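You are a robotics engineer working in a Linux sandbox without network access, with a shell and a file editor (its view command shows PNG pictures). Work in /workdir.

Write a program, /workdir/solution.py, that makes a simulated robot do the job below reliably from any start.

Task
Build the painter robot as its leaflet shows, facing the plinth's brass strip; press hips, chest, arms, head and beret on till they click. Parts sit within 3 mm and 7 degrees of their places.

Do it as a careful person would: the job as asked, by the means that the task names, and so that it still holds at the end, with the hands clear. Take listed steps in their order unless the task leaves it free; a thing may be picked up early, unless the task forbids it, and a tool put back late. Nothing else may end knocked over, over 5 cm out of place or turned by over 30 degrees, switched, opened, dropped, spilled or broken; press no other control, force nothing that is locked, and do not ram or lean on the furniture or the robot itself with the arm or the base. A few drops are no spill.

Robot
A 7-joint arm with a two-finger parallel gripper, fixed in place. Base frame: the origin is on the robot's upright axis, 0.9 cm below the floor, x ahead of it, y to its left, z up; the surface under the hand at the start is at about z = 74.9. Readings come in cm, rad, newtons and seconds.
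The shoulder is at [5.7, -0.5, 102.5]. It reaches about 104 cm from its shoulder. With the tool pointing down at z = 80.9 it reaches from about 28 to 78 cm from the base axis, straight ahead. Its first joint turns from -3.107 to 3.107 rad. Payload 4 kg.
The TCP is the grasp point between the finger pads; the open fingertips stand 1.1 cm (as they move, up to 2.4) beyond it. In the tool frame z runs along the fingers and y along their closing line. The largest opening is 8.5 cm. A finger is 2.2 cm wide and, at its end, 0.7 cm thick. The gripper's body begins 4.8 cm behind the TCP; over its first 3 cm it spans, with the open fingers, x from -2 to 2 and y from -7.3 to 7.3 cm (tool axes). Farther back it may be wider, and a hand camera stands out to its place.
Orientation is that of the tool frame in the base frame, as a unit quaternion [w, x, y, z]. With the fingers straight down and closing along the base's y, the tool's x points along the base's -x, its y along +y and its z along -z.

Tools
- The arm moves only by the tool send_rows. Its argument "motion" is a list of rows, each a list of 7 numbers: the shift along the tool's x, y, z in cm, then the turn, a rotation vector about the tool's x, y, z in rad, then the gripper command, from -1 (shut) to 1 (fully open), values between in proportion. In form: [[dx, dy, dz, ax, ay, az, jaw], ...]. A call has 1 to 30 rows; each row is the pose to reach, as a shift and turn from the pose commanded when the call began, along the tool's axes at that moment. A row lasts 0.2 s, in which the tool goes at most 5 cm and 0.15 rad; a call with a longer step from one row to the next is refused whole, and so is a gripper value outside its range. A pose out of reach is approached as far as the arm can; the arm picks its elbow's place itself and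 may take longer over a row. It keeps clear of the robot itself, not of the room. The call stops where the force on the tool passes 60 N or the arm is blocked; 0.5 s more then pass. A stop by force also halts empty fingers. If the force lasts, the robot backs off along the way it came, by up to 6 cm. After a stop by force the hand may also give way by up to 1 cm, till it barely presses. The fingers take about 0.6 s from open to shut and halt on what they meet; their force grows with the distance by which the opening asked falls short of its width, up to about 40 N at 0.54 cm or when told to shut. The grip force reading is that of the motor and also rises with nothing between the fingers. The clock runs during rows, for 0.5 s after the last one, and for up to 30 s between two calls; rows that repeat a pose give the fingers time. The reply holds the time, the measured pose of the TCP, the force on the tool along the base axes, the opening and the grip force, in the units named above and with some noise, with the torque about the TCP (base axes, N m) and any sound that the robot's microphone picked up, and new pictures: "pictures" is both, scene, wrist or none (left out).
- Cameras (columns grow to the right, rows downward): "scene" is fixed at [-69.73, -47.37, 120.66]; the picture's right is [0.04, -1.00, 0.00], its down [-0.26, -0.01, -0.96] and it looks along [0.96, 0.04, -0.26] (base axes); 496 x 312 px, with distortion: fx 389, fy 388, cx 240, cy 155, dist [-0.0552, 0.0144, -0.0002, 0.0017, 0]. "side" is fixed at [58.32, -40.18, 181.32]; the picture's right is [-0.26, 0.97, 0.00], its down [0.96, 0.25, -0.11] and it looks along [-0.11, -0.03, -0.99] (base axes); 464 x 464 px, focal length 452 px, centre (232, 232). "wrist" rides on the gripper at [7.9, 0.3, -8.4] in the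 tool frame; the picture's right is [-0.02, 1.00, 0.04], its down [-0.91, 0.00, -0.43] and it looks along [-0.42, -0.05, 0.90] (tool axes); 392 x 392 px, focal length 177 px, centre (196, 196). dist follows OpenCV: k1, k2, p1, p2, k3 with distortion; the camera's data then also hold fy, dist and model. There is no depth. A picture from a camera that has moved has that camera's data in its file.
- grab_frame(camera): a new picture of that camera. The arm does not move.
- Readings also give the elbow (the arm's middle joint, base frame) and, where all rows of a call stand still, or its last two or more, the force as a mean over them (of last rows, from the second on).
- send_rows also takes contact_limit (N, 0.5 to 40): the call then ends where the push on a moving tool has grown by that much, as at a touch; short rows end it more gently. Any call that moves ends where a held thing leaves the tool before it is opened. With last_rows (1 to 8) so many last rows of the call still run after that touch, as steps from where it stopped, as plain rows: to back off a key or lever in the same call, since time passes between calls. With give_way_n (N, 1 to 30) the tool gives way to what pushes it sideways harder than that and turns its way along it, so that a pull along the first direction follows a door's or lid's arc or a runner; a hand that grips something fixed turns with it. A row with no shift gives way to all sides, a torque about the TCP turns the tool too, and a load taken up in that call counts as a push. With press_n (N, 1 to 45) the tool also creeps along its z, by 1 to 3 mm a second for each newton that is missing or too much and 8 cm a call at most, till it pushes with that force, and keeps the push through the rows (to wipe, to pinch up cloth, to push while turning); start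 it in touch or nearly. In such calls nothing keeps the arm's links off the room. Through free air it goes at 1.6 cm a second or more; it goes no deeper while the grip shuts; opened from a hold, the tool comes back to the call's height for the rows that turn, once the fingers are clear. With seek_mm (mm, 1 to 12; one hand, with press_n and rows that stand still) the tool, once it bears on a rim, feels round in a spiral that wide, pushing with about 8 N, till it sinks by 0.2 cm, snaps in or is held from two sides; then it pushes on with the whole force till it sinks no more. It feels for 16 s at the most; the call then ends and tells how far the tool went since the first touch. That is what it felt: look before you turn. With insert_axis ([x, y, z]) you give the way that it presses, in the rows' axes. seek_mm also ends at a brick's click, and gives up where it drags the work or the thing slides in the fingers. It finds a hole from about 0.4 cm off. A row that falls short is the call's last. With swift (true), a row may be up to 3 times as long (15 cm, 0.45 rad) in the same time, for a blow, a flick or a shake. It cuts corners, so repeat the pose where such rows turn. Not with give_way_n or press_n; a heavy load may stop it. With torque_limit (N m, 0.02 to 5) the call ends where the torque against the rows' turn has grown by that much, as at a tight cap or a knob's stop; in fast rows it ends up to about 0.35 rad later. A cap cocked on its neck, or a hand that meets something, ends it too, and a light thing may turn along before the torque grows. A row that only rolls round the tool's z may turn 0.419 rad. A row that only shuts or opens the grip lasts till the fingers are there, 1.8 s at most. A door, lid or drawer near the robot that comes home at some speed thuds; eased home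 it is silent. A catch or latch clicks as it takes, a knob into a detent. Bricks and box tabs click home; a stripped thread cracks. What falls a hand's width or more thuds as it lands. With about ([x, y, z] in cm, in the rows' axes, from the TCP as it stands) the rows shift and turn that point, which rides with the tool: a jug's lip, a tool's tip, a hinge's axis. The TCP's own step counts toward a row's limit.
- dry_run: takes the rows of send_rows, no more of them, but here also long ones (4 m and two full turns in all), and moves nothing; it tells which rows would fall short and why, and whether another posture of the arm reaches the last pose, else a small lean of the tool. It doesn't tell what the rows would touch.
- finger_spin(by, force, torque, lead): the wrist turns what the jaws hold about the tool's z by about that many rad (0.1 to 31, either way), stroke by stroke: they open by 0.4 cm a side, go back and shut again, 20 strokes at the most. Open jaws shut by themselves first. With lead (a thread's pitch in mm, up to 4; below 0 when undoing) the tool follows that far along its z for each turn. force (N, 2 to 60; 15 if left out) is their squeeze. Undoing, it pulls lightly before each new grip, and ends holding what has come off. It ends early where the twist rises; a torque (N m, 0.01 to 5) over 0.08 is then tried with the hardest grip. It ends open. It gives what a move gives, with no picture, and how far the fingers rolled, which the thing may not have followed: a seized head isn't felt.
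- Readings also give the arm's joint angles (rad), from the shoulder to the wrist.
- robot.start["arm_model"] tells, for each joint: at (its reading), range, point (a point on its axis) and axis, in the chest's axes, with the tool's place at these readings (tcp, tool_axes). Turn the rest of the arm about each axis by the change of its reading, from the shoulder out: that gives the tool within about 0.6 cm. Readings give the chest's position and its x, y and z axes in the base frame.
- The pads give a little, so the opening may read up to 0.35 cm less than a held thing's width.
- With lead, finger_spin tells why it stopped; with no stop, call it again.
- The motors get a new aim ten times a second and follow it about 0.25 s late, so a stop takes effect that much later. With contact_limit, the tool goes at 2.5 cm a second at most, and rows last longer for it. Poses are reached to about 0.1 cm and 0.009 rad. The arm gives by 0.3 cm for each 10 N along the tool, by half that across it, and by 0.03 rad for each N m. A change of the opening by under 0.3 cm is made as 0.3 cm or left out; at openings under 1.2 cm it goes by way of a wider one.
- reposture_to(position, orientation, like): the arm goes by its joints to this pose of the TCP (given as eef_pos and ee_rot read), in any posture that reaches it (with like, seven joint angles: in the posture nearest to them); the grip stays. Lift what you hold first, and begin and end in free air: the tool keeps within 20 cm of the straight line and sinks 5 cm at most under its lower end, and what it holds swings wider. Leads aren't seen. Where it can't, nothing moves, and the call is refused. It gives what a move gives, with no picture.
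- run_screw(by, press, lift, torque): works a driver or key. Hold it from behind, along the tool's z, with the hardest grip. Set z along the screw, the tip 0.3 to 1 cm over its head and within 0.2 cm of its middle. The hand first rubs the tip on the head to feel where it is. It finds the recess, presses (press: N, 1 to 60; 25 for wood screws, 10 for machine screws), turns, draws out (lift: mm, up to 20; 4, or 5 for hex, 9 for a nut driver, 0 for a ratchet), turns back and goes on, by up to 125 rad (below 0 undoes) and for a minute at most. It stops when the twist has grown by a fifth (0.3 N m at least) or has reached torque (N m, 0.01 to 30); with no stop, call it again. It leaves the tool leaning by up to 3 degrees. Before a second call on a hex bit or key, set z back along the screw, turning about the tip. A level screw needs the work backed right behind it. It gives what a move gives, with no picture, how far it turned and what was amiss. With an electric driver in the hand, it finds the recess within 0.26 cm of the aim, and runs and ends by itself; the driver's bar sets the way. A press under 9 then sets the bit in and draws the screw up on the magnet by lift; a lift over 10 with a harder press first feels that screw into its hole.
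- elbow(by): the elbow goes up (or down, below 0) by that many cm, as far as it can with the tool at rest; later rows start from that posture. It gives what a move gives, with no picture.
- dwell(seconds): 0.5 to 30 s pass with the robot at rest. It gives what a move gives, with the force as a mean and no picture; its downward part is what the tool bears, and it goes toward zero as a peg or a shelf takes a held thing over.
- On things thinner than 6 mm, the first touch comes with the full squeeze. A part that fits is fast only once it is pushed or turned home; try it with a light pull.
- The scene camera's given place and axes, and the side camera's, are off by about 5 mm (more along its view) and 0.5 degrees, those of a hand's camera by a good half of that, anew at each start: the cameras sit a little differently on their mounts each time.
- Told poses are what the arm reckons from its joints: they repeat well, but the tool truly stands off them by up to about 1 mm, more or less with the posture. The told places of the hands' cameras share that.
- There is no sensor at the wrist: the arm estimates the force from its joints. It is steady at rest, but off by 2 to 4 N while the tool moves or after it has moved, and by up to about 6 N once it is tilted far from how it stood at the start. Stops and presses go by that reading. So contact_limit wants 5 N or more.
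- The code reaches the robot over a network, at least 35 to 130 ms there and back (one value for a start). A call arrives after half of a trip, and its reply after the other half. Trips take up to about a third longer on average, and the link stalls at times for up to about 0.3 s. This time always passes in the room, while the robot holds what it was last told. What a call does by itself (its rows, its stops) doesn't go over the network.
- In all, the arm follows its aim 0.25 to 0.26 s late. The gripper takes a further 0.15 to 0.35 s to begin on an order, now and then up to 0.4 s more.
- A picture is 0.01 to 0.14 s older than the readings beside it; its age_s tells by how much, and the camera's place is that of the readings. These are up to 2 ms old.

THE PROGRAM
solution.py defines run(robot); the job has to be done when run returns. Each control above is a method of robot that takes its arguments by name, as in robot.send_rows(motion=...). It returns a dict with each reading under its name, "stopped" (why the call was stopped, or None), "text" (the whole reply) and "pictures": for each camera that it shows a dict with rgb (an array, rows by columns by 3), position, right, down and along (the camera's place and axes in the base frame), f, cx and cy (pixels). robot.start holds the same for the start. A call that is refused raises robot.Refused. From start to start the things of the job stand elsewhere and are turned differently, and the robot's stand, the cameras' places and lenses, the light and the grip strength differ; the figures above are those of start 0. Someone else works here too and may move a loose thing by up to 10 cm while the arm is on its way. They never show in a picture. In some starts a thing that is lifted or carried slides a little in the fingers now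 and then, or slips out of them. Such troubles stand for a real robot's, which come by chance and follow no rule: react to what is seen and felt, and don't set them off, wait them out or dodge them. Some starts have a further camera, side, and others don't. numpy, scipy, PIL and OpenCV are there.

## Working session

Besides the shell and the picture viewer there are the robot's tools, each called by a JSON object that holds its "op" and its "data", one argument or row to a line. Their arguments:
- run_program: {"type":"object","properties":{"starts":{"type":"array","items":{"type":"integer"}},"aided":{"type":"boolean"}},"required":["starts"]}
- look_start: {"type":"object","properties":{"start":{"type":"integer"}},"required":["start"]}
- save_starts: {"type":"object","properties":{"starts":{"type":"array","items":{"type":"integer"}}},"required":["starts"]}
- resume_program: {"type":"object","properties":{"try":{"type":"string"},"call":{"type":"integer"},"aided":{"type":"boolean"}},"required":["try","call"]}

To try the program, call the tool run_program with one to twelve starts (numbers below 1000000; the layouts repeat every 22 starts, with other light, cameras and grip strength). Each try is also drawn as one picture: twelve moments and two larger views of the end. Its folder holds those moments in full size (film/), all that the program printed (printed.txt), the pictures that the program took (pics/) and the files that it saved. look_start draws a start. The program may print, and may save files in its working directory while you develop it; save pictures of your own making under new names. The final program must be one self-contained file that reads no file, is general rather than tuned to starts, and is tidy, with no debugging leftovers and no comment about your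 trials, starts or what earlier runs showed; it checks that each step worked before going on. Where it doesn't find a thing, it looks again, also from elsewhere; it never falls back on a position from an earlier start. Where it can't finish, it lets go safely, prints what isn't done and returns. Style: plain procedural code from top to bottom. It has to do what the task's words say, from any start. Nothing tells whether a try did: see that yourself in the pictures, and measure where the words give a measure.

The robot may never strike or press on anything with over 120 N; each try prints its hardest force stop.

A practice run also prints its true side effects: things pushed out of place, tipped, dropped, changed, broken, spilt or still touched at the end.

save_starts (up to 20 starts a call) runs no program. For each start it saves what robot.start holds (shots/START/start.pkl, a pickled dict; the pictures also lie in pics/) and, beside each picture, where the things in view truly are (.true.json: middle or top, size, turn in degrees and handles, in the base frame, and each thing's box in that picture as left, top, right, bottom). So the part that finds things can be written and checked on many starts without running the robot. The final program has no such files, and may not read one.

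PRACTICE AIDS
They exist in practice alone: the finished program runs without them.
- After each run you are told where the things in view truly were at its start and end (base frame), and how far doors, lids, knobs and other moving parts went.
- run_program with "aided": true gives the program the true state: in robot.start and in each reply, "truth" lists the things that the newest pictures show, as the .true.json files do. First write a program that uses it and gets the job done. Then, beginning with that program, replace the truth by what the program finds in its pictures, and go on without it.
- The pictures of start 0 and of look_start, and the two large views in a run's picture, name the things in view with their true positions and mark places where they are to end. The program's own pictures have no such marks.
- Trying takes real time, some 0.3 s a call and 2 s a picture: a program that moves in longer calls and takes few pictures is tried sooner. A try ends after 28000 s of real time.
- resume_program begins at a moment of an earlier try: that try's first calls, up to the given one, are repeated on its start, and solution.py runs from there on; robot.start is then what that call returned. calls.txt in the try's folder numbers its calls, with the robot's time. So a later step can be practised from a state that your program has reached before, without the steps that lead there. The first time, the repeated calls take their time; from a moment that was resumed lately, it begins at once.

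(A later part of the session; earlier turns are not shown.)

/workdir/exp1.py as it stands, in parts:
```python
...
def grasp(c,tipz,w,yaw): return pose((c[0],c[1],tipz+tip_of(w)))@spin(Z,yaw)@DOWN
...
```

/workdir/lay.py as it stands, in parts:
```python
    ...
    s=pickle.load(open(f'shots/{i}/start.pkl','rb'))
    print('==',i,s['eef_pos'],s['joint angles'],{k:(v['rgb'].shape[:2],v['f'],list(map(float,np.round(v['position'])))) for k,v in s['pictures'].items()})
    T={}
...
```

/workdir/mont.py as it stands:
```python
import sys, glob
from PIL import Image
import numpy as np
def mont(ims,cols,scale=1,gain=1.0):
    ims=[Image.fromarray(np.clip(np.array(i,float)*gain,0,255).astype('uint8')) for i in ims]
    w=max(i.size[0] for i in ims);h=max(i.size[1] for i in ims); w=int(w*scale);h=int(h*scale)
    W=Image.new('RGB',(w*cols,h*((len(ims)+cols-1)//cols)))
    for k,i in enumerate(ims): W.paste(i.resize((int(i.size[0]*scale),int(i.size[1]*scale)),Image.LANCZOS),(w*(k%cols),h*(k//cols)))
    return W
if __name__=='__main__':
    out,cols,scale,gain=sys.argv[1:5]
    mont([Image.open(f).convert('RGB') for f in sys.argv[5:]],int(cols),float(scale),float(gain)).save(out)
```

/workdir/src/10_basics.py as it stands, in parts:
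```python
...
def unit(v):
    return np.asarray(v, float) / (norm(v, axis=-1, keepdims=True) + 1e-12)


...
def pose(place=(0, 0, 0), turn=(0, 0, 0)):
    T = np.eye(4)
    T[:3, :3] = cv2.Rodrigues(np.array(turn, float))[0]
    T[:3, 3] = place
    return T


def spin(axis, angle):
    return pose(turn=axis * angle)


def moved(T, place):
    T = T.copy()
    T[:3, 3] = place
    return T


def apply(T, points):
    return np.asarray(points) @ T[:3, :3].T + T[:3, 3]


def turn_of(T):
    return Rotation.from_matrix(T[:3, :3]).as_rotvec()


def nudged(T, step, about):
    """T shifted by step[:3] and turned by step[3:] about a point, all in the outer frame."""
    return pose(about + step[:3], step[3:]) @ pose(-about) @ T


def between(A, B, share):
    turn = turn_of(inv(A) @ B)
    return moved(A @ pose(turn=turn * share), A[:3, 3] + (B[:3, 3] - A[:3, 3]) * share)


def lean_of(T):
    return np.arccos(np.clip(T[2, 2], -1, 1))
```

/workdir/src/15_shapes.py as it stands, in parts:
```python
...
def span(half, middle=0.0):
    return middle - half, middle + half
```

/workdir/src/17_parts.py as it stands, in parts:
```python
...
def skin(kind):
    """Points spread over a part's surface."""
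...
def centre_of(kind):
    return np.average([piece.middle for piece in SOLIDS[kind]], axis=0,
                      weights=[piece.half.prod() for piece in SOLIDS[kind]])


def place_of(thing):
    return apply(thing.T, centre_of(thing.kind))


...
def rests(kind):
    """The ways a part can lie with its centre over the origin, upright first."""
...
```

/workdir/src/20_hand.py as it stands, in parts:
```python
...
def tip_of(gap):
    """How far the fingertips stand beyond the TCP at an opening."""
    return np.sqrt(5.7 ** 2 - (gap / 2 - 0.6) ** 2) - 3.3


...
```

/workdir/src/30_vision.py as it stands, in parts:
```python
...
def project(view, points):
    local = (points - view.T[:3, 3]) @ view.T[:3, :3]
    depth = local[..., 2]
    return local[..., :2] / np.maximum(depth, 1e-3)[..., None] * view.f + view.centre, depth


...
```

```bash
cd /workdir && cat > src/40_arm.py <<'E'

# ---------------------------------------------------------------- reach and room

UPPER_ARM, FOREARM, WRIST = 42.07, 31.43, 30.95
DOWN = np.diag([1.0, -1.0, -1.0, 1.0])


def raised(T, height):
    return pose(Z * height) @ T


def bearing(bot, place):
    return np.arctan2(place[1] - bot.shoulder[1], place[0] - bot.shoulder[0])


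def posture(bot, T):
    """Joint angles that reach a tool pose, or each of many, with the elbow up."""
    wrist = T[..., :3, 3] - WRIST * T[..., :3, 2] - bot.shoulder
    bend = ((wrist ** 2).sum(-1) - UPPER_ARM ** 2 - FOREARM ** 2) / (2 * UPPER_ARM * FOREARM)
    q1, q4 = np.arctan2(wrist[..., 1], wrist[..., 0]), np.arccos(np.clip(bend, -1, 1))
    q2 = (np.arctan2(norm(wrist[..., :2], axis=-1), wrist[..., 2])
          - np.arctan2(FOREARM * np.sin(q4), UPPER_ARM + FOREARM * np.cos(q4)))
    forearm = Rotation.from_euler('ZY', np.stack([q1, q2 + q4], -1)).as_matrix()
    M = np.swapaxes(forearm, -1, -2) @ T[..., :3, :3]
    return np.stack([q1, q2, 0 * q1, q4, -np.arctan2(M[..., 1, 2], M[..., 0, 2]),
                     np.arccos(np.clip(M[..., 2, 2], -1, 1)),
                     np.arctan2(M[..., 2, 1], M[..., 2, 0])], -1)


def tool_pose(bot, q):
    return (pose(bot.shoulder, Z * q[0]) @ spin(Y, q[1]) @ pose(Z * UPPER_ARM, Y * q[3])
            @ pose(Z * FOREARM, -Z * q[4]) @ spin(Y, q[5]) @ pose(Z * WRIST, Z * (PI - q[6])))


def strain(bot, T):
    """How awkward a tool pose, or each of many, is for the arm; infinite if out of reach."""
    q1, _, _, q4, q5, q6, q7 = abs(posture(bot, T)).T
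    cost = (0.06 * q7 ** 2 + 2 * np.maximum(q7 - 2.2, 0) + 3 * np.maximum(0.65 - q4, 0)
            + 2 * np.maximum(0.6 - q6, 0))
    fine = (q1 < 2.9) & (q4 > 0.36) & (q4 < 2.45) & (q5 < 1.9) & (q6 > 0.25) & (q6 < 1.95)
    return np.where(fine & (q7 < 2.75), cost, np.inf)


@functools.lru_cache(maxsize=None)
def hand_boxes(width, gap):
    """Boxes round the hand and the sweep of its fingers, in tool x, |y| and z."""
    inner, outer, tip, back = width / 2, gap / 2, tip_of(width), tip_of(gap)
    spans = np.array([[span(1.1), (inner + 0.12, outer + 0.7), (back - 3.8, tip)],
                      [span(0.9), (inner + 0.7, outer + 1.3), (back - 3.8, tip - 0.2)],
                      [span(1.4), (inner + 0.12, outer + 1.7), (back - 5.0, tip - 3.7)],
                      [span(2.0), (inner + 0.3, outer + 3.1), (-7.0, tip - 4.7)],
                      [span(2.0), span(max(6.7, outer + 3.1)), (-9.0, -4.8)],
                      [span(3.9), span(3.9), (-14.0, -7.8)],
                      [(3.8, 10.5), span(1.9), (-14.0, -7.6)],
                      [(-6.0, -3.3), span(1.9), (-11.0, -7.0)],
                      [(-4.5, 8.7), span(4.7), (-22.0, -13.5)],
                      [span(5.5), span(5.5), (-36.0, -22.0)]])
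    return spans.mean(2), np.ptp(spans, axis=2) / 2


def hand_corners(width, gap):
    middles, halves = hand_boxes(width, gap)
    corners = middles[:, None] + halves[:, None] * list(itertools.product((-1, 1), repeat=3))
    return np.r_[corners, corners * (1, -1, 1)].reshape(-1, 3)


def room_for_hand(T, width, gap, points):
    """The distance from the hand at a pose to the nearest of some points, up to 4 cm."""
    local = (points - T[:3, 3]) @ T[:3, :3]
    local[:, 1] = abs(local[:, 1])
    local = local[(abs(local[:, 0] - 2) < 12.5) & (local[:, 1] < 11.5) & (local[:, 2] < 6.5)]
    room = 4.0
    for middle, half in zip(*hand_boxes(width, gap)):
        x, y, z = (abs(local - middle) - half).T
        room = np.maximum(np.maximum(x, y), z).min(initial=room)
    return room


def room_for_arm(bot, T, width, gap, points):
    q = posture(bot, T)
    along = spin(Z, q[0])[:3, :3] @ spin(Y, q[1] + q[3])[:3, 2]
    high = points[points[:, 2] > bot.table + 10] - (T[:3, 3] - WRIST * T[:3, 2])
    aside = norm(high - np.clip(high @ along, -FOREARM, 0)[:, None] * along, axis=1)
    return min(room_for_hand(T, width, gap, points), aside.min(initial=99) - 6)


def surroundings(bot, without=None):
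    return np.concatenate([np.zeros((0, 3))] + [
        apply(thing.T, skin(thing.kind)) for thing in bot.things
        if thing is not without and thing is not bot.held])


def room_in_passing(bot, T, points):
    """The room that the arm and what it holds have at a pose, the table included."""
    gap = round(min(bot.gap, 8.5), 1)
    room = min(room_for_arm(bot, T, gap, gap, points),
               apply(T, hand_corners(gap, gap))[:, 2].min() - bot.table)
    if bot.held:
        own = skin(bot.held.kind)
        local = apply(inv(T @ bot.hold), points)
        beyond = np.maximum(own.min(0) - local, local - own.max(0)).max(1)
        room = min(beyond.min(initial=room), apply(T @ bot.hold, own)[:, 2].min() - bot.table)
    return room


# ---------------------------------------------------------------- moving


class Trouble(Exception):
    """A step did not go as it should."""


class Slipped(Trouble):
    """The part is no longer between the fingers."""


def take_in(bot, reply):
    w, x, y, z = reply['ee_rot']
    bot.T = pose(reply['eef_pos'], Rotation.from_quat([x, y, z, w]).as_rotvec())
    bot.joints, bot.gap = np.array(reply['joint angles']), reply['finger_gap']
    bot.force = np.array(reply['force'])
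    bot.stopped, bot.text = reply.get('stopped') or '', reply['text']
    bot.clicked |= any(line.startswith('heard') and ('snap' in line or 'click' in line)
                       for line in bot.text.splitlines())


def check_hold(bot):
    if bot.held:
        bot.held.T = bot.T @ bot.hold
        if 'left the tool' in bot.text or bot.gap < 0.6 * bot.width:
            raise Slipped('the %s slipped from the fingers' % bot.held.kind)


def apart(A, B):
    return norm(A[:3, 3] - B[:3, 3]) + 7 * norm(A[:3, :3] - B[:3, :3])


def follow(bot, poses, **options):
    """Sends the tool through poses, keeping track of the pose that is commanded."""
    for first in range(0, len(poses), 30):
        part = poses[first:first + 30]
        steps = [inv(bot.aim) @ T for T in part]
        rows = [[*map(float, S[:3, 3]), *map(float, turn_of(S)), bot.jaw] for S in steps]
        take_in(bot, bot.robot.send_rows(motion=rows, **options))
        if "row's line" in bot.text:
            bot.aim = min((between(A, B, share) for A, B in zip([bot.aim] + part, part)
                           for share in np.linspace(0, 1, 11)), key=lambda T: apart(T, bot.T))
        else:
            bot.aim = bot.T if bot.stopped or 'press_n' in options else part[-1]
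        check_hold(bot)
        if bot.stopped:
            break


def paced(corners, step):
    """Rows along a chain of poses, none longer than the step, eased at both ends."""
    run = np.cumsum([0] + [max(norm(B[:3, 3] - A[:3, 3]) / step, norm(turn_of(inv(A) @ B)) / 0.13)
                           + 1e-6 for A, B in zip(corners, corners[1:])])
    count = int(run[-1]) + 1
    shares = np.cumsum([0.4] + [1] * count + [0.4] if count > 1 and step > 1 else [1] * count)
    at = np.interp(shares / shares[-1] * run[-1], run, np.arange(len(run)))
    index = np.minimum(at.astype(int), len(run) - 2)
    return [between(corners[i], corners[i + 1], a - i) for a, i in zip(at, index)]


def move(bot, *corners, step=3.5):
    follow(bot, paced([bot.aim, *corners], step))
    if bot.stopped:
        raise Trouble('the arm ' + bot.stopped)


def feel(bot, T, step=0.3, limit=6.0):
    """Moves straight towards a pose; tells whether something was met on the way."""
    for attempt in range(6):
        before = bot.T
        follow(bot, paced([bot.aim, T], step if not attempt else min(step, 0.15)),
               contact_limit=limit)
        if not bot.stopped or (attempt and apart(before, bot.T) < 0.15):
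            break
    return bool(bot.stopped)


def set_jaw(bot, gap):
    bot.jaw = float(np.clip(gap / 4.25 - 1, -1, 1))
    follow(bot, [bot.aim])


def swing_to(bot, T):
    x, y, z, w = Rotation.from_matrix(T[:3, :3]).as_quat().tolist()
    take_in(bot, bot.robot.reposture_to(position=T[:3, 3].tolist(), orientation=[w, x, y, z],
                                        like=np.clip(posture(bot, T), -3, 3).tolist()))
    bot.aim = bot.T if bot.stopped else T
    check_hold(bot)


def lifted_to(bot, T, height):
    """A pose raised to a height, and drawn in as far as the arm's reach asks."""
    T = raised(T, max(height - T[2, 3], 0))
    wrist = T[:3, 3] - WRIST * T[:3, 2] - bot.shoulder
    excess = norm(wrist[:2]) - np.sqrt(max(72.4 ** 2 - wrist[2] ** 2, 400))
    return pose(-unit(wrist * (1, 1, 0)) * max(excess, 0)) @ T


def travel(bot, T):
    """Goes to a pose by a way that passes over everything known."""
    points = np.r_[surroundings(bot), bot.clutter]
    first, last = posture(bot, bot.aim), posture(bot, T)
    count = int(max(abs(last - first).max() / 0.12, norm(T[:3, 3] - bot.aim[:3, 3]) / 2)) + 2
    way = [tool_pose(bot, q) for q in np.linspace(first, last, count)]
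    ends = [room_in_passing(bot, end, points) - 0.1 for end in (bot.aim, T)]
    needs = [min(2.5, ends[0] + apart(W, way[0]) / 3, ends[1] + apart(W, T) / 3) for W in way]
    for height in np.r_[0, np.arange(min(bot.aim[2, 3], T[2, 3]) + 2, bot.table + 44, 2)]:
        over = [lifted_to(bot, W, height) for W in way]
        if all(room_in_passing(bot, W, points) > need for W, need in zip(over, needs)):
            break
    up = [lifted_to(bot, bot.aim, z) for z in np.arange(bot.aim[2, 3] + 3, height, 3)]
    down = [lifted_to(bot, T, z) for z in np.arange(T[2, 3] + 3, height, 3)]
    move(bot, *up, *over, *down[::-1], T)
E
cat > src/45_plan.py <<'E'

# ---------------------------------------------------------------- choosing grips

REGRIP = 2.5


def opening(width):
    return min(width + 1.2, 8.5)


def turns_alike(kind):
    """The ways to turn a part that leave it looking the same."""
    turns = [spin(Z, a) for a in np.arange(24 if kind in ROUND else 1) * PI / 12]
    if kind in EITHER_WAY_UP:
        turns += [pose(Z * EITHER_WAY_UP[kind], Y * PI) @ T for T in turns]
    return np.array(turns)


@functools.lru_cache(maxsize=None)
def grasps(kind):
    """All tool poses in a part's frame in which the jaws can hold it."""
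    found = []
    for (point, axis, width, loose, seated), side, pitch in itertools.product(
            GRIPS[kind], (-1, 1), np.arange(36) * PI / 18):
        ahead = Y if axis[2] else -Z
        frame = pose(point)
        frame[:3, :3] = np.c_[np.cross(side * axis, ahead), side * axis, ahead]
        for depth, shift in [(1.4, 0), (0.9, 0), (0.5, 0), (0.28, 0), (0.3, 0.6), (0.3, -0.6),
                             (0.05, 0.6), (0.05, -0.6)]:
            G = frame @ spin(Y, pitch) @ pose((shift, 0, depth - tip_of(width)))
            if room_for_hand(G, width, opening(width), skin(kind)) > 0:
                shallow = 0.9 * (1.4 - depth) + 0.6 * abs(shift)
                found.append((G, width, loose + shallow, seated + shallow,
                              apply(G, hand_corners(width, opening(width)))))
    G, width, loose, seated, corners = map(np.array, zip(*found))
    spare = np.where(hand_corners(1.0, 2.0)[:, 2] > 0, 0.17, 0.8)
    return Record(G=G, width=width, loose=loose, seated=seated, corners=corners, spare=spare)


def handholds(bot, kind, T, rise, seated=False):
    """Grasp numbers, tool poses and costs with which the arm reaches a part at a pose."""
    table = grasps(kind)
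    alike = T @ turns_alike(kind)
    slant = np.einsum('sa,gab->sgb', alike[:, 2, :3], table.G[:, :3, 1:3])
    base = table.seated if seated else table.loose
    level = abs(slant[..., 0]).min() + 0.1
    turn, number = np.nonzero((abs(slant[..., 0]) < level) & (slant[..., 1] < -0.55) & (base < 99))
    tools = alike[turn] @ table.G[number]
    heights = np.einsum('nca,na->nc', table.corners[number], alike[turn, 2, :3]) - table.spare
    floor = bot.table if seated else apply(T, skin(kind))[:, 2].min()
    tilt = np.arccos(np.clip(-tools[:, 2, 2], -1, 1))
    cost = (base[number] + (2.5 if seated else 1) * (tilt + 2 * tilt ** 2)
            + np.maximum(strain(bot, tools), strain(bot, raised(tools, rise))))
    keep = (heights.min(1) + alike[turn, 2, 3] > floor) & np.isfinite(cost)
    return number[keep], tools[keep], cost[keep]


def crowding(bot, T, width, points):
    """The cost of the nearness of other things to the hand at a grasp."""
    gap = opening(width)
    room = min(room_for_arm(bot, T, width, gap, points),
               room_for_hand(raised(T, 3), width, gap, points))
    if room < 0.15:
        return np.inf
    doubt = max(2 - room_for_arm(bot, T, width, gap, bot.clutter), 0)
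    return 0.8 * max(1.5 - room, 0) ** 2 + doubt ** 2


def free_spots(bot, thing):
    """A few bare places on the table, within easy reach, where a part may be set down."""
    others = np.r_[surroundings(bot, thing)[::5], bot.clutter]
    spots = bot.bare[:, :2]
    room = np.array([(norm(others[:, :2] - spot, axis=1) - 0.4 * (others[:, 2] - bot.table)).min()
                     for spot in spots])
    size = norm(skin(thing.kind) - centre_of(thing.kind), axis=1).max()
    merit = (np.minimum(room, size + 7) + np.minimum(bot.bare[:, 2], size + 2)
             - 0.02 * (norm(spots - bot.shoulder[:2], axis=1) - 50) ** 2
             - 0.03 * norm(spots - thing.T[:2, 3], axis=1))
    chosen = []
    for k in np.argsort(-merit):
        if len(chosen) < 4 and merit[k] > merit.max() - 7 and all(
                norm(spots[k] - spot) > 6 for spot, _ in chosen):
            chosen.append((spots[k], 0.15 * (merit.max() - merit[k])))
    return chosen


def plan_grip(bot, thing, step):
    """The first carry of the cheapest chain of carries that ends with a part on its seat."""
    kind, table = thing.kind, grasps(thing.kind)
    points = surroundings(bot, thing)
    places = [thing.T, raised(seat_of(bot, step), step.slides)]
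    holds = [handholds(bot, kind, places[0], 4),
             handholds(bot, kind, places[1], step.depth - step.slides + 2, True)]
    best = cheapest_chain(bot, table, holds, points)
    if not best or best.cost > 2 * REGRIP:
        for (spot, toll), rest, k in itertools.product(free_spots(bot, thing), rests(kind),
                                                      range(12)):
            if rest.firm and not (k and kind in ROUND and abs(rest.T[2, 2]) > 0.99):
                yaw = bearing(bot, spot) + k * PI / 6
                places.append(pose([*spot, bot.table], Z * yaw) @ rest.T)
                number, tools, cost = handholds(bot, kind, places[-1], 4)
                holds.append((number, tools, cost + (REGRIP + toll) / 2))
        best = cheapest_chain(bot, table, holds, points)
    if not best:
        raise Trouble('no grip on the %s leads to its place' % step.name)
    return Record(tool=best.first, width=table.width[best.number], final=best.place == 1,
                  hold=inv(table.G[best.number]), goal=best.second @ inv(table.G[best.number]),
                  cost=best.cost)


def cheapest_chain(bot, table, holds, points):
    """Searches from place 0 to place 1, checking for room only where the search leads."""
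    number, tools, cost = map(np.concatenate, zip(*holds))
    place = np.repeat(np.arange(len(holds)), [len(hold[0]) for hold in holds])
    checked = np.zeros(len(cost), bool)

    def spread(source):
        lying, held = np.full(len(holds), np.inf), np.full(len(table.G), np.inf)
        lying[source] = 0
        for _ in range(5):
            np.minimum.at(held, number, lying[place] + cost)
            np.minimum.at(lying, place, held[number] + cost)
        return lying, held

    for _ in range(120):
        (to_lying, to_held), (from_lying, from_held) = spread(0), spread(1)
        if np.isinf(to_lying[1]):
            break
        through = cost + np.minimum(to_lying[place] + from_held[number],
                                    to_held[number] + from_lying[place])
        if checked[through < to_lying[1] + 1e-6].all():
            first = np.where(place == 0, cost + from_held[number], np.inf).argmin()
            second = np.where(number == number[first], cost + from_lying[place], np.inf).argmin()
            return Record(first=tools[first], second=tools[second], number=number[first],
                          place=place[second], cost=to_lying[1])
        through[checked] = np.inf
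        for k in np.argsort(through)[:min(60, np.isfinite(through).sum())]:
            cost[k] += crowding(bot, tools[k], table.width[number[k]], points)
            checked[k] = True
    return None


def seat_of(bot, step):
    """Where a step's part belongs, going by the part that carries it."""
    below = next((other.seat for other in STEPS if other.name == step.onto), np.eye(4))
    return bot.built[step.onto].T @ inv(below) @ step.seat
E
cat > dev.py <<'E'
import glob as _g, json, pickle, time, sys
_src=sorted(_g.glob('/workdir/src/*.py'))
for _f in _src: exec(compile(open(_f).read(),_f,'exec'))
from mont import mont
KIND={'maquette plinth':'plinth','robot boot':'boot','robot leg':'leg','ribbed waist ring':'ring','robot collar':'collar','tiny paint pot':'pot','tiny paintbrush':'brush','robot hip block':'hips','robot chest':'chest','robot arm with a fist':'fist','robot arm with a flat hand':'palm','robot head':'head','robot beret':'beret','brush stand':'stand'}
def true_pose(t):
    k=KIND[t['name']]; p=np.concatenate([s.points for s in SOLIDS[k]]); lo,hi=p.min(0),p.max(0); lo[2]=0
    return pose(t['centre'])@spin(Z,np.radians(t['yaw']))@spin(X,np.radians(t['tilt']))@pose(-(lo+hi)/2)
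def layout(s):
    th={}
    for f in sorted(_g.glob(f'/workdir/shots/{s%22}/pics/*.true.json')):
        for t in json.load(open(f))['things']: th[(t['name'],tuple(t['centre']))]=t
    return list(th.values())
def load(run): return pickle.load(open(f'/workdir/runs/{run}/shots.pkl','rb'))
def draw(v,bodies,s=2,gamma=0.6):
    im=cv2.resize((255*(v.rgb/255.)**gamma).astype('uint8'),None,fx=s,fy=s,interpolation=cv2.INTER_CUBIC)
    for sol,T in bodies:
        for p in sol:
            px,d=project(v,apply(T,p.points))
            if d.min()<0.5: continue
            h=cv2.convexHull(((px+0.5)*s-0.5).astype(np.float32))
            cv2.polylines(im,[np.round(h*8).astype(np.int32)],True,(0,255,0),1,cv2.LINE_AA,3)
    return im
E
cat > tplan.py <<'E'
from dev import *
from scipy.spatial import Delaunay
for s in map(int,sys.argv[1:]):
    L=layout(s)
    bot=Record(shoulder=np.array([6,0,102.47]),held=None,clutter=np.zeros((0,3)),things=[Record(kind=KIND[t['name']],T=true_pose(t)) for t in L if t['name'] in KIND])
    bot.built={'plinth':bot.things[0]}; bot.table=bot.things[0].T[2,3]
    g=np.mgrid[-20:100:2,-90:90:2].reshape(2,-1).T; g=g[Delaunay([t.T[:2,3] for t in bot.things]).find_simplex(g)>=0]; bot.bare=np.c_[g,np.full(len(g),10.)]
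    out=[];t0=time.time()
    for st in STEPS:
        th=[t for t in bot.things if t.kind==st.kind and not any(t is b for b in bot.built.values())][0]
        o=''
        try:
            for i in range(5):
                p=plan_grip(bot,th,st); th.T=p.goal
                if i==0: c=p.cost
                o+='(%.0f,%.0f)'%(np.degrees(PI-lean_of(p.tool)),np.degrees(PI-lean_of(p.goal@inv(p.hold))))
                if p.final: break
        except Trouble: o+='FAIL';c=99
        if o!='(0,0)' or c>4: out.append('%s%.1f'%(st.kind,c)+o)
        th.T=seat_of(bot,st); bot.built[st.name]=th
    print(s,'%.0fs'%(time.time()-t0),' '.join(out),flush=True)
E
export OMP_NUM_THREADS=1 OPENBLAS_NUM_THREADS=1; (python tplan.py 0 1 2 3 4 5 6 7 8 9 10 > /tmp/a.txt 2>&1 &) ; timeout 550 python tplan.py 11 12 13 14 15 16 17 18 19 20 21; cat /tmp/a.txt
```

```text
11 9s boot3.6(10,10) boot9.5(10,10)(10,10) leg1.2(10,10) leg1.7(10,10) hips11.6(40,50)(10,10) ring3.9(10,10) chest9.2(40,50)(0,0)(0,0)(0,0)(0,0) palm99.0FAIL collar6.4(20,20) head2.9(10,10) beret6.0(20,20) pot6.8(30,30) brush1.7(10,10)
12 4s boot6.5(20,20) hips13.9(10,10)(40,50)(0,0) chest11.9(0,0)(40,50)(0,0) fist4.6(10,10) palm4.2(0,0) head1.4(10,10) beret5.9(20,20) pot3.1(10,10)
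13 3s hips9.0(50,40) chest11.2(0,0)(40,50)(0,0)(0,0)(0,0) palm4.4(0,0) brush1.3(10,10)
14 3s boot6.1(0,0)(0,0) hips9.3(50,40) chest11.3(0,0)(40,50)(0,0)
15 2s boot3.6(10,10) leg4.5(30,30) hips10.2(40,50)(0,0) chest11.1(0,0)(40,50)(0,0)
16 7s boot4.5(10,10) boot4.2(10,10) leg1.3(10,10) hips9.0(50,40) chest12.7(0,0)(40,50) palm11.7(0,0)(20,20) collar6.0(10,10) head2.1(10,10) beret5.4(10,10) pot6.5(20,20) brush1.9(10,10)
17 3s boot4.4(0,0) hips12.9(10,10)(50,40) chest8.2(40,50)(0,0)(0,0)(0,0)(0,0) collar4.5(0,0)
18 5s hips12.4(10,10)(50,40) chest8.3(40,50)(0,0) collar6.5(10,10)
19 12s hips10.8(40,50)(0,0) chest11.9(0,0)(40,50)(0,0) collar8.4(20,20) head3.1(20,20) beret5.0(10,10) pot6.2(20,20) brush1.2(10,10)
20 2s chest11.6(0,0)(40,50)(0,0)
21 6s leg2.5(20,20) hips13.1(0,0)(40,50)(0,0) chest16.3(30,30)(40,50)(0,0) collar5.6(0,0) beret6.8(20,20) brush1.2(10,10)
0 7s boot9.2(20,20)(0,0) hips13.1(0,0)(40,50) chest12.6(10,10)(40,50)(0,0)(0,0)(0,0)
1 3s hips13.1(0,0)(40,50)(0,0) chest11.6(0,0)(40,50)(0,0) palm4.4(0,0)
2 2s hips9.7(40,50)(0,0) chest8.9(40,50)(0,0) fist4.1(0,0) palm5.5(10,10)
3 3s hips10.3(40,50)(0,0) chest11.1(0,0)(40,50)(0,0)(0,0)(0,0) beret4.1(0,0)
4 3s boot4.8(10,10) hips13.2(0,0)(40,50)(0,0) chest8.3(40,50)(0,0)(0,0)(0,0)(0,0) palm4.4(0,0)
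5 4s boot4.6(10,10) hips10.0(40,50)(0,0) chest11.5(0,0)(40,50)(0,0)(0,0)(0,0) collar5.1(10,10)
6 4s boot6.4(0,0)(0,0) boot7.9(10,10)(0,0) leg1.1(10,10) leg1.9(10,10) hips13.0(0,0)(50,40) chest11.4(0,0)(40,50)(0,0)(0,0)(0,0) head2.0(10,10)
7 3s hips10.2(40,50) chest8.9(40,50)(0,0)(0,0)(0,0)(0,0) fist9.9(20,20)(0,0) palm5.5(10,10) pot3.7(10,10)
8 3s boot4.4(10,10) hips10.6(40,50)(0,0) chest11.4(0,0)(40,50)(0,0)(0,0)(0,0)
9 3s hips9.7(50,40) chest12.0(0,0)(40,50)(0,0)
10 4s boot3.4(10,10) hips13.1(0,0)(50,40) chest14.3(20,20)(40,50)(0,0)(0,0)(0,0) fist4.2(0,0) palm4.7(10,10) collar6.4(20,20) pot3.3(10,10) brush2.2(10,10)
```

```bash
cd /workdir && cat > aid.py <<'E'
from dev import *
from scipy.spatial import Delaunay
def truth(bot):
    out={}
    for cam in ('side','scene','wrist'):
        for t in bot.robot.grab_frame(camera=cam)['truth']: out[(t['name'],tuple(t['centre']))]=t
    return list(out.values())
def txt(bot): return ' | '.join(l for l in bot.text.split('\n') if not l.startswith(('chest','elbow','hardest','stops so','joint','ee_rot','eef_pos','ft_torque','gripper_force')))
def start(robot):
    bot=Record(robot=robot,shoulder=np.array([6,0,102.47]),held=None,clutter=np.zeros((0,3)),clicked=False,jaw=1.0)
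    take_in(bot,robot.start); bot.aim=bot.T
    bot.things=[Record(kind=KIND[t['name']],T=true_pose(t)) for t in truth(bot) if t['name'] in KIND]
    bot.built={'plinth':[t for t in bot.things if t.kind=='plinth'][0]}; bot.table=bot.built['plinth'].T[2,3]
    g=np.mgrid[-20:100:2,-90:90:2].reshape(2,-1).T; g=g[Delaunay([t.T[:2,3] for t in bot.things]).find_simplex(g)>=0]; bot.bare=np.c_[g,np.full(len(g),10.)]
    return bot
E
cat > solution.py <<'E'
import sys; sys.path.insert(0,'/workdir')
from aid import *
def run(robot):
    bot=start(robot); P=bot.built['plinth']
    G=min([pose((0,0,9))@spin(Z,a)@DOWN for a in (PI/2,-PI/2)],key=lambda G:strain(bot,P.T@G))
    swing_to(bot,raised(P.T@G,20)); set_jaw(bot,6); move(bot,P.T@G,step=2); set_jaw(bot,0); print(txt(bot))
    move(bot,raised(bot.aim,10),step=1); take_in(bot,robot.dwell(seconds=1)); print(txt(bot))
    T=pose((-1,-9,0))@P.T@spin(Z,0.7)@G
    move(bot,raised(T,10),raised(T,1)); feel(bot,raised(T,-1)); print(txt(bot)); set_jaw(bot,6); move(bot,raised(T,20))
E
cat > t.py <<'E'
import re
s=open('tplan.py').read().replace("if p.final: break","if st.kind=='chest': print(p.cost,p.width,p.final,p.goal.round(2))\n                if p.final: break")
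exec(s)
E
python t.py 3
```

```text
11.11617318855797 5.2 False [[-0.75  0.   -0.66 53.75]
 [-0.66 -0.    0.75 37.99]
 [-0.    1.    0.   76.68]
 [ 0.    0.    0.    1.  ]]
8.238026105664717 1.0 False [[ 0.46 -0.89 -0.   28.  ]
 [ 0.89  0.46  0.   42.  ]
 [ 0.   -0.    1.   74.59]
 [ 0.    0.    0.    1.  ]]
0.03476922964288434 4.2 False [[ 0.46 -0.89 -0.   28.  ]
 [ 0.89  0.46  0.   42.  ]
 [ 0.   -0.    1.   74.59]
 [ 0.    0.    0.    1.  ]]
0.03476922964288434 4.2 False [[ 0.46 -0.89 -0.   28.  ]
 [ 0.89  0.46  0.   42.  ]
 [ 0.   -0.    1.   74.59]
 [ 0.    0.    0.    1.  ]]
0.03476922964288434 4.2 False [[ 0.46 -0.89 -0.   28.  ]
 [ 0.89  0.46  0.   42.  ]
 [ 0.   -0.    1.   74.59]
 [ 0.    0.    0.    1.  ]]
3 6s hips10.3(40,50)(0,0) chest11.1(0,0)(40,50)(0,0)(0,0)(0,0) beret4.1(0,0)
```

{"op": "run_program", "data": {
  "starts": [20],
  "aided": true
}}

```text
start 20: the program ran to its end; ended at 33 s after 15 calls; force stops 0; side effects: none; picture: runs/013_start20/film.png
truly, at the start (base frame, cm): maquette plinth middle [55.1, -22.3, 79.0], turned -27.0 degrees; robot boot middle [46.0, -6.3, 75.0], turned -99.0 degrees; robot leg middle [25.4, -24.3, 76.1], turned -120.0 degrees; robot boot middle [55.2, -12.2, 75.0], turned -55.0 degrees; robot leg middle [35.9, -24.1, 76.1], turned 5.0 degrees; ribbed waist ring middle [33.7, -20.1, 74.6], turned 65.0 degrees; robot collar middle [19.5, -31.9, 74.3], turned -162.0 degrees; tiny paint pot middle [40.2, -52.5, 75.0], turned 167.0 degrees; tiny paintbrush middle [59.2, 4.5, 77.6], turned -96.0 degrees; robot hip block middle [49.7, -40.4, 76.4], turned -52.0 degrees; robot chest middle [68.8, -15.7, 75.9], turned 112.0 degrees; robot arm with a fist middle [42.4, -43.5,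 74.8], turned -104.0 degrees; robot arm with a flat hand middle [33.0, -31.1, 74.8], turned 132.0 degrees; robot head middle [64.9, -6.5, 76.2], turned -142.0 degrees; robot beret middle [45.2, -13.9, 74.9], turned 45.0 degrees; mini lamp middle [22.4, -60.0, 76.0], turned -148.0 degrees
truly, at the end (base frame, cm): maquette plinth middle [54.3, -32.4, 79.0], turned 13.0 degrees; robot boot middle [46.0, -6.3, 75.0], turned -99.0 degrees; robot leg middle [25.4, -24.3, 76.1], turned -120.0 degrees; robot boot middle [55.2, -12.2, 75.0], turned -55.0 degrees; robot leg middle [35.9, -24.1, 76.1], turned 5.0 degrees; ribbed waist ring middle [33.7, -20.1, 74.6], turned 65.0 degrees; robot collar middle [19.5, -31.9, 74.3], turned -162.0 degrees; tiny paint pot middle [40.2, -52.5, 75.0], turned 167.0 degrees; tiny paintbrush middle [59.2, 4.5, 77.6], turned -96.0 degrees; robot hip block middle [49.1, -41.4, 76.4], turned -40.0 degrees; robot chest middle [68.8, -15.7, 75.9], turned 112.0 degrees; robot arm with a fist middle [42.4, -43.5, 74.8], turned -104.0 degrees; robot arm with a flat hand middle [33.0, -31.1, 74.8], turned 132.0 degrees; robot head middle [64.9, -6.5, 76.2], turned -142.0 degrees; robot beret middle [45.2, -13.9, 74.9], turned 45.0 degrees; leaflet middle [66.9, -47.9, 87.1], turned -134.0 degrees
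time: 17.2 | force: [-0.5, 3.4, -1.6] | mean force: [0.48, 2.98, -1.26] | finger_gap: 4.6
time: 22.2 | force: [0.4, 1.1, -17.5] | mean force: [0.39, 1.19, -17.51] | finger_gap: 4.6
time: 29.1 | force: [0.6, -0.5, -13.5] | finger_gap: 4.6 | stopped in row 4: the force on the tool changed by as much as was asked; the commanded pose now lies on the row's line, as far along as the tool got
```

```bash
cd /workdir
python - <<'E'
s=open('/workdir/src/45_plan.py').read()
s=s.replace("shallow = 0.9 * (1.4 - depth) + 0.6 * abs(shift)","shallow = 0.9 * (1.5 - depth) + 0.6 * abs(shift)")
open('/workdir/src/45_plan.py','w').write(s)
E
cat > src/60_handle.py <<'E'

# ---------------------------------------------------------------- handling parts


def over(tool, kind, T, extra):
    """A grasp pose drawn back till the fingertips stand clear above the part."""
    way = unit(Z - tool[:3, 1] * tool[2, 1])
    top = apply(T, skin(kind))[:, 2].max()
    return pose(way * max(top + 2.6 + extra - tool[2, 3], 2.5)) @ tool


def squared(hold, planned):
    """A part's pose in the hand once the pads have centred it and turned it flat to them."""
    axis = hold[:3, :3] @ planned[1, :3]
    middle = apply(hold @ inv(planned), Z * 1.5)
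    return nudged(hold, np.r_[-Y * middle[1], np.cross(axis, Y)], middle)


def pick_up(bot, thing, plan):
    grasp = inv(thing.T) @ plan.tool
    above = over(plan.tool, thing.kind, thing.T, 1.2)
    set_jaw(bot, opening(plan.width))
    travel(bot, above)
    confirm(bot, thing)
    tool = thing.T @ grasp
    above = over(tool, thing.kind, thing.T, 0.6)
    move(bot, above)
    if feel(bot, tool, 0.4):
        if apart(bot.T, tool) > 0.6:
            move(bot, above)
            raise Trouble('the fingers met something beside the ' + thing.kind)
        move(bot, raised(bot.aim, 0.15))
    set_jaw(bot, 0)
    if abs(bot.gap - plan.width) > 0.35:
        set_jaw(bot, opening(max(plan.width, bot.gap)))
        move(bot, above)
        raise Trouble('the fingers did not get the ' + thing.kind)
    bot.held, bot.width = thing, plan.width
    bot.hold = plan.hold @ grasp @ inv(plan.hold @ grasp) @ squared(inv(bot.T) @ tool @ plan.hold,
                                                                   plan.hold)
    move(bot, raised(bot.aim, 4), step=1.2)


def let_go(bot):
    thing, bot.held = bot.held, None
    set_jaw(bot, opening(bot.width))
    above = over(bot.aim, thing.kind, thing.T, 1.0)
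    move(bot, lifted_to(bot, above, 0), step=2)


def set_down(bot, goal):
    travel(bot, raised(goal @ inv(bot.hold), 2.5))
    study_held(bot)
    tool = goal @ inv(bot.hold)
    move(bot, raised(tool, 0.8))
    feel(bot, raised(tool, -0.3), 0.15, 5)
    let_go(bot)


def height_over(bot, goal):
    return (bot.T @ bot.hold)[2, 3] - goal[2, 3]


def find_socket(bot, step, goal):
    """Lowers the part on its peg; where it meets the rim, tries the next likeliest spot."""
    tool = goal @ inv(bot.hold)
    spots = np.mgrid[-0.45:0.46:0.03, -0.45:0.46:0.03].reshape(2, -1).T
    distance = norm(spots, axis=1)
    odds = np.exp(-0.5 * (distance / 0.07) ** 2) + 0.08 * np.exp(-0.5 * (distance / 0.18) ** 2)
    for hop in range(30):
        spot = spots[ndimage.gaussian_filter(odds.reshape(31, 31), 1.5).argmax()]
        aim = pose([*spot, 0]) @ tool
        move(bot, raised(bot.aim, 0.3 if hop else 0), raised(aim, step.depth + 0.3), step=0.8)
        follow(bot, paced([bot.aim, raised(aim, step.depth - 0.9)], 0.15), contact_limit=5)
        LOG('hop', hop, (bot.T[:3, 3] - tool[:3, 3] - Z * step.depth).round(2), bot.stopped[:15])
        if height_over(bot, goal) < step.depth - 0.38:
            return pose([*(bot.T[:2, 3] - tool[:2, 3]), 0]) @ tool
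        if bot.stopped:
            missed = norm(spots - (bot.T[:2, 3] - tool[:2, 3]), axis=1)
            odds *= 1 - 0.95 * np.exp(-(missed / 0.06) ** 4)
    move(bot, raised(bot.aim, 1))
    raise Trouble('the %s did not find its peg' % step.name)


def press(bot):
    """Pushes straight down, harder and harder, till the catch clicks."""
    start = bot.aim
    for _ in range(14):
        if bot.clicked or bot.force[2] > 52:
            break
        follow(bot, [raised(bot.aim, -0.35 if bot.force[2] < 40 else -0.2)] * 2)
        LOG('press', (bot.T[:3, 3] - start[:3, 3]).round(2), bot.force, bot.clicked)
        if bot.stopped or bot.T[2, 3] < start[2, 3] - 1.0:
            break
    move(bot, moved(start, [*start[:2, 3], bot.T[2, 3] + 0.05]), step=0.8)


def press_with_fingertips(bot, thing):
    top = thing.T @ pose(Z * 2.0)
    points = surroundings(bot, thing)
    tools = [pose(top[:3, 3], Z * (bearing(bot, top[:3, 3]))) @ spin(Y, -tilt) @ spin(Z, yaw)
             @ DOWN @ pose(-Z * tip_of(0.0))
             for tilt in np.arange(0, 0.6, 0.1) for yaw in np.arange(12) * PI / 6]
    tool = min(tools, key=lambda T: strain(bot, raised(T, 2)) + 3 * (PI - lean_of(T))
               + crowding(bot, T, 0.0, points))
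    set_jaw(bot, 0)
    travel(bot, raised(tool, 1.5))
    feel(bot, raised(tool, -0.5), 0.2)
    press(bot)
    move(bot, raised(bot.aim, 2))


def put_on(bot, step, plan):
    thing = bot.held
    alike = inv(raised(seat_of(bot, step), step.slides)) @ plan.goal
    travel(bot, raised(seat_of(bot, step) @ alike @ inv(bot.hold), step.depth + 2))
    study_held(bot, bot.built[step.onto])
    goal = seat_of(bot, step) @ alike
    bot.clicked = False
    tool = find_socket(bot, step, goal)
    feel(bot, raised(tool, step.slides or -0.4), 0.3)
    LOG('seated', round(height_over(bot, goal), 2), bot.force)
    off_line = norm(apply(inv(bot.hold), Z * 1.5)[:2]) > 2
    if step.clicks and not off_line:
        press(bot)
    let_go(bot)
    thing.T = seat_of(bot, step)
    if step.clicks and off_line:
        press_with_fingertips(bot, thing)
E
cat >> aid.py <<'E'
import dev
_log=open('log.txt','w')
def LOG(*a): print(*a,file=_log,flush=True)
dev.LOG=LOG
def true_of(bot,thing,tr=None):
    ts=[t for t in tr or truth(bot) if KIND.get(t['name'])==thing.kind]
    if not ts: LOG('NO TRUTH',thing.kind); return thing.T,None
    t=min(ts,key=lambda t:norm(t['centre']-place_of(thing))); T=true_pose(t)
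    if thing.kind in ROUND and t['tilt']<10: T=moved(thing.T,T[:3,3]) if thing.T[2,2]>0 else moved(thing.T,T[:3,3]+Z*EITHER_WAY_UP[thing.kind])
    return T,t
def confirm(bot,thing):
    T,t=true_of(bot,thing); d=apart(T,thing.T); thing.T=T
    if d>1: raise Trouble('moved %.1f'%d)
def study_held(bot,carrier=None):
    tr=truth(bot); T,t=true_of(bot,bot.held,tr)
    LOG('held',t and (t['yaw'],t['tilt']),(T[:3,3]-bot.held.T[:3,3]).round(2),'q',bot.joints)
    if t and t['tilt'] in(0,90) and apart(T,bot.held.T)>0.3: bot.hold=inv(bot.T)@T; LOG('SLID')
    if carrier: carrier.T=true_of(bot,carrier,tr)[0]; carrier.T=pose(carrier.T[:3,3],Z*np.arctan2(carrier.T[1,0],carrier.T[0,0]))
def stubs(): dev.confirm=confirm; dev.study_held=study_held
E
cat > solution.py <<'E'
import sys; sys.path.insert(0,'/workdir')
from aid import *
def run(robot):
    stubs(); bot=start(robot)
    move(bot,raised(bot.aim,5)); swing_to(bot,pose(bot.aim[:3,3],Z*bearing(bot,bot.aim[:3,3]))@DOWN)
    for step in STEPS:
        thing=[t for t in bot.things if t.kind==step.kind and not any(t is b for b in bot.built.values())][0]
        for attempt in range(7):
            try:
                thing.T,t=true_of(bot,thing)
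                if t and (t['tilt'] not in (0,90) or (t['tilt'] and thing.kind not in('hips','chest'))): print('odd',t); return
                plan=plan_grip(bot,thing,step); LOG('==',step.name,plan.final,plan.width,round(plan.cost,1),bot.text[:11].strip())
                pick_up(bot,thing,plan)
                if plan.final: put_on(bot,step,plan); break
                set_down(bot,plan.goal)
            except Trouble as e:
                print(step.name,e); LOG('TROUBLE',e,txt(bot),bot.T[:3,3]-Z*bot.table)
                if bot.held and not isinstance(e,Slipped): return
                bot.held=None; robot.dwell(seconds=1); LOG(true_of(bot,thing)[1])
        T,t=true_of(bot,thing); E=inv(true_of(bot,bot.built['plinth'])[0]@step.seat)@true_pose(t)
        print(step.kind,E[:3,3].round(2),t['tilt'],bot.clicked); bot.built[step.name]=thing
E
```

```text
(no output)
```

{"op": "run_program", "data": {
  "starts": [20,13],
  "aided": true
}}

```text
start 20: the program ran to its end; ended at 474 s after 443 calls; force stops 0; side effects: mq head is still touched; picture: runs/014_start20/film.png
truly, at the start (base frame, cm): maquette plinth middle [55.1, -22.3, 79.0], turned -27.0 degrees; robot boot middle [46.0, -6.3, 75.0], turned -99.0 degrees; robot leg middle [25.4, -24.3, 76.1], turned -120.0 degrees; robot boot middle [55.2, -12.2, 75.0], turned -55.0 degrees; robot leg middle [35.9, -24.1, 76.1], turned 5.0 degrees; ribbed waist ring middle [33.7, -20.1, 74.6], turned 65.0 degrees; robot collar middle [19.5, -31.9, 74.3], turned -162.0 degrees; tiny paint pot middle [40.2, -52.5, 75.0], turned 167.0 degrees; tiny paintbrush middle [59.2, 4.5, 77.6], turned -96.0 degrees; robot hip block middle [49.7, -40.4, 76.4], turned -52.0 degrees; robot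 chest middle [68.8, -15.7, 75.9], turned 112.0 degrees; robot arm with a fist middle [42.4, -43.5, 74.8], turned -104.0 degrees; robot arm with a flat hand middle [33.0, -31.1, 74.8], turned 132.0 degrees; robot head middle [64.9, -6.5, 76.2], turned -142.0 degrees; robot beret middle [45.2, -13.9, 74.9], turned 45.0 degrees; mini lamp middle [22.4, -60.0, 76.0], turned -148.0 degrees
truly, at the end (base frame, cm): maquette plinth middle [55.1, -22.3, 79.0], turned -27.0 degrees; robot boot middle [53.0, -22.1, 77.2], turned -27.0 degrees; robot leg middle [53.5, -21.3, 80.7], turned -101.0 degrees; robot boot middle [56.4, -23.9, 77.2], turned -27.0 degrees; robot leg middle [56.9, -23.0, 80.7], turned 48.0 degrees; ribbed waist ring middle [55.2, -22.2, 86.2], turned 79.0 degrees; robot collar middle [55.2, -22.0, 92.8], turned -116.0 degrees; tiny paint pot middle [40.2, -52.5, 75.0], turned 167.0 degrees; tiny paintbrush middle [59.2, 4.5, 77.6], turned -96.0 degrees; robot hip block middle [55.2, -22.1, 85.6], turned -27.0 degrees; robot chest middle [55.2, -22.1, 90.8], turned -27.0 degrees; robot arm with a fist middle [50.1, -22.5, 91.3], turned -27.0 degrees; robot arm with a flat hand middle [57.7, -26.7, 91.3], turned -27.0 degrees; robot head middle [55.0, -22.1, 97.6], turned -27.0 degrees; robot beret middle [45.2, -13.9, 74.9], turned 45.0 degrees; leaflet middle [66.9, -47.9, 87.1], turned -134.0 degrees
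boot [-0.06 -0.08 -0.04] 0 False
boot [-0.06 -0.05 -0.04] 0 False
leg [ 0.02 -0.09 -0.04] 0 False
leg [-0.02  0.03 -0.04] 0 False
hips [-0.   -0.02 -0.04] 0 True
ring [ 0.04 -0.12 -0.04] 0 False
chest [-0.   -0.03  0.06] 0 True
fist [-0.06  0.    0.07] 0 True
palm [0.01 0.01 0.07] 0 True
collar [-0.09 -0.07  0.06] 0 False
head the head did not find its peg

start 13: the program ran to its end; ended at 237 s after 193 calls; force stops 0; side effects: mq hips is still touched; picture: runs/014_start13/film.png
truly, at the start (base frame, cm): maquette plinth middle [46.2, 20.5, 78.8], turned 82.0 degrees; robot boot middle [48.8, 31.4, 74.8], turned -126.0 degrees; robot leg middle [35.1, 5.6, 75.9], turned -129.0 degrees; robot boot middle [49.9, 51.0, 74.8], turned 85.0 degrees; robot leg middle [51.2, 5.3, 75.9], turned 45.0 degrees; ribbed waist ring middle [64.7, 7.4, 74.4], turned -90.0 degrees; robot collar middle [60.3, 22.6, 74.1], turned -45.0 degrees; tiny paint pot middle [57.8, 10.7, 74.8], turned 70.0 degrees; tiny paintbrush middle [48.5, 58.2, 77.8], turned -131.0 degrees; robot hip block middle [65.8, 28.8, 75.4], turned -8.0 degrees; robot chest middle [61.7, 45.6, 75.7], turned 58.0 degrees; robot arm with a fist middle [46.1, -2.2, 74.6], turned 121.0 degrees; robot arm with a flat hand middle [39.3, -8.3, 74.6], turned -93.0 degrees; robot head middle [54.7, -7.7, 76.0], turned -87.0 degrees; robot beret middle [38.6, 42.0, 74.7], turned 79.0 degrees
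truly, at the end (base frame, cm): maquette plinth middle [46.2, 20.5, 78.8], turned 82.0 degrees; robot boot middle [46.6, 18.5, 77.0], turned 82.0 degrees; robot leg middle [45.7, 18.6, 80.5], turned -53.0 degrees; robot boot middle [47.2, 22.3, 77.0], turned 82.0 degrees; robot leg middle [46.2, 22.4, 80.5], turned 122.0 degrees; ribbed waist ring middle [64.7, 7.4, 74.4], turned -90.0 degrees; robot collar middle [60.3, 22.6, 74.1], turned -45.0 degrees; tiny paint pot middle [57.8, 10.7, 74.8], turned 70.0 degrees; tiny paintbrush middle [48.5, 58.2, 77.8], turned -131.0 degrees; robot hip block middle [46.0, 20.8, 87.5], turned 82.0 degrees; robot chest middle [61.7, 45.6, 75.7], turned 58.0 degrees; robot arm with a fist middle [46.1, -2.2, 74.6], turned 121.0 degrees; robot arm with a flat hand middle [39.3, -8.3, 74.6], turned -93.0 degrees; robot head middle [54.7, -7.7, 76.0], turned -87.0 degrees; robot beret middle [38.6, 42.0, 74.7], turned 79.0 degrees; leaflet middle [82.6, 29.1, 86.9], turned -94.0 degrees
boot [-0.02  0.03 -0.04] 0 False
boot [ 0.02 -0.04 -0.04] 0 False
leg [-0.05 -0.02 -0.04] 0 False
leg [-0.02  0.01 -0.04] 0 False
hips the hips did not find its peg
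```

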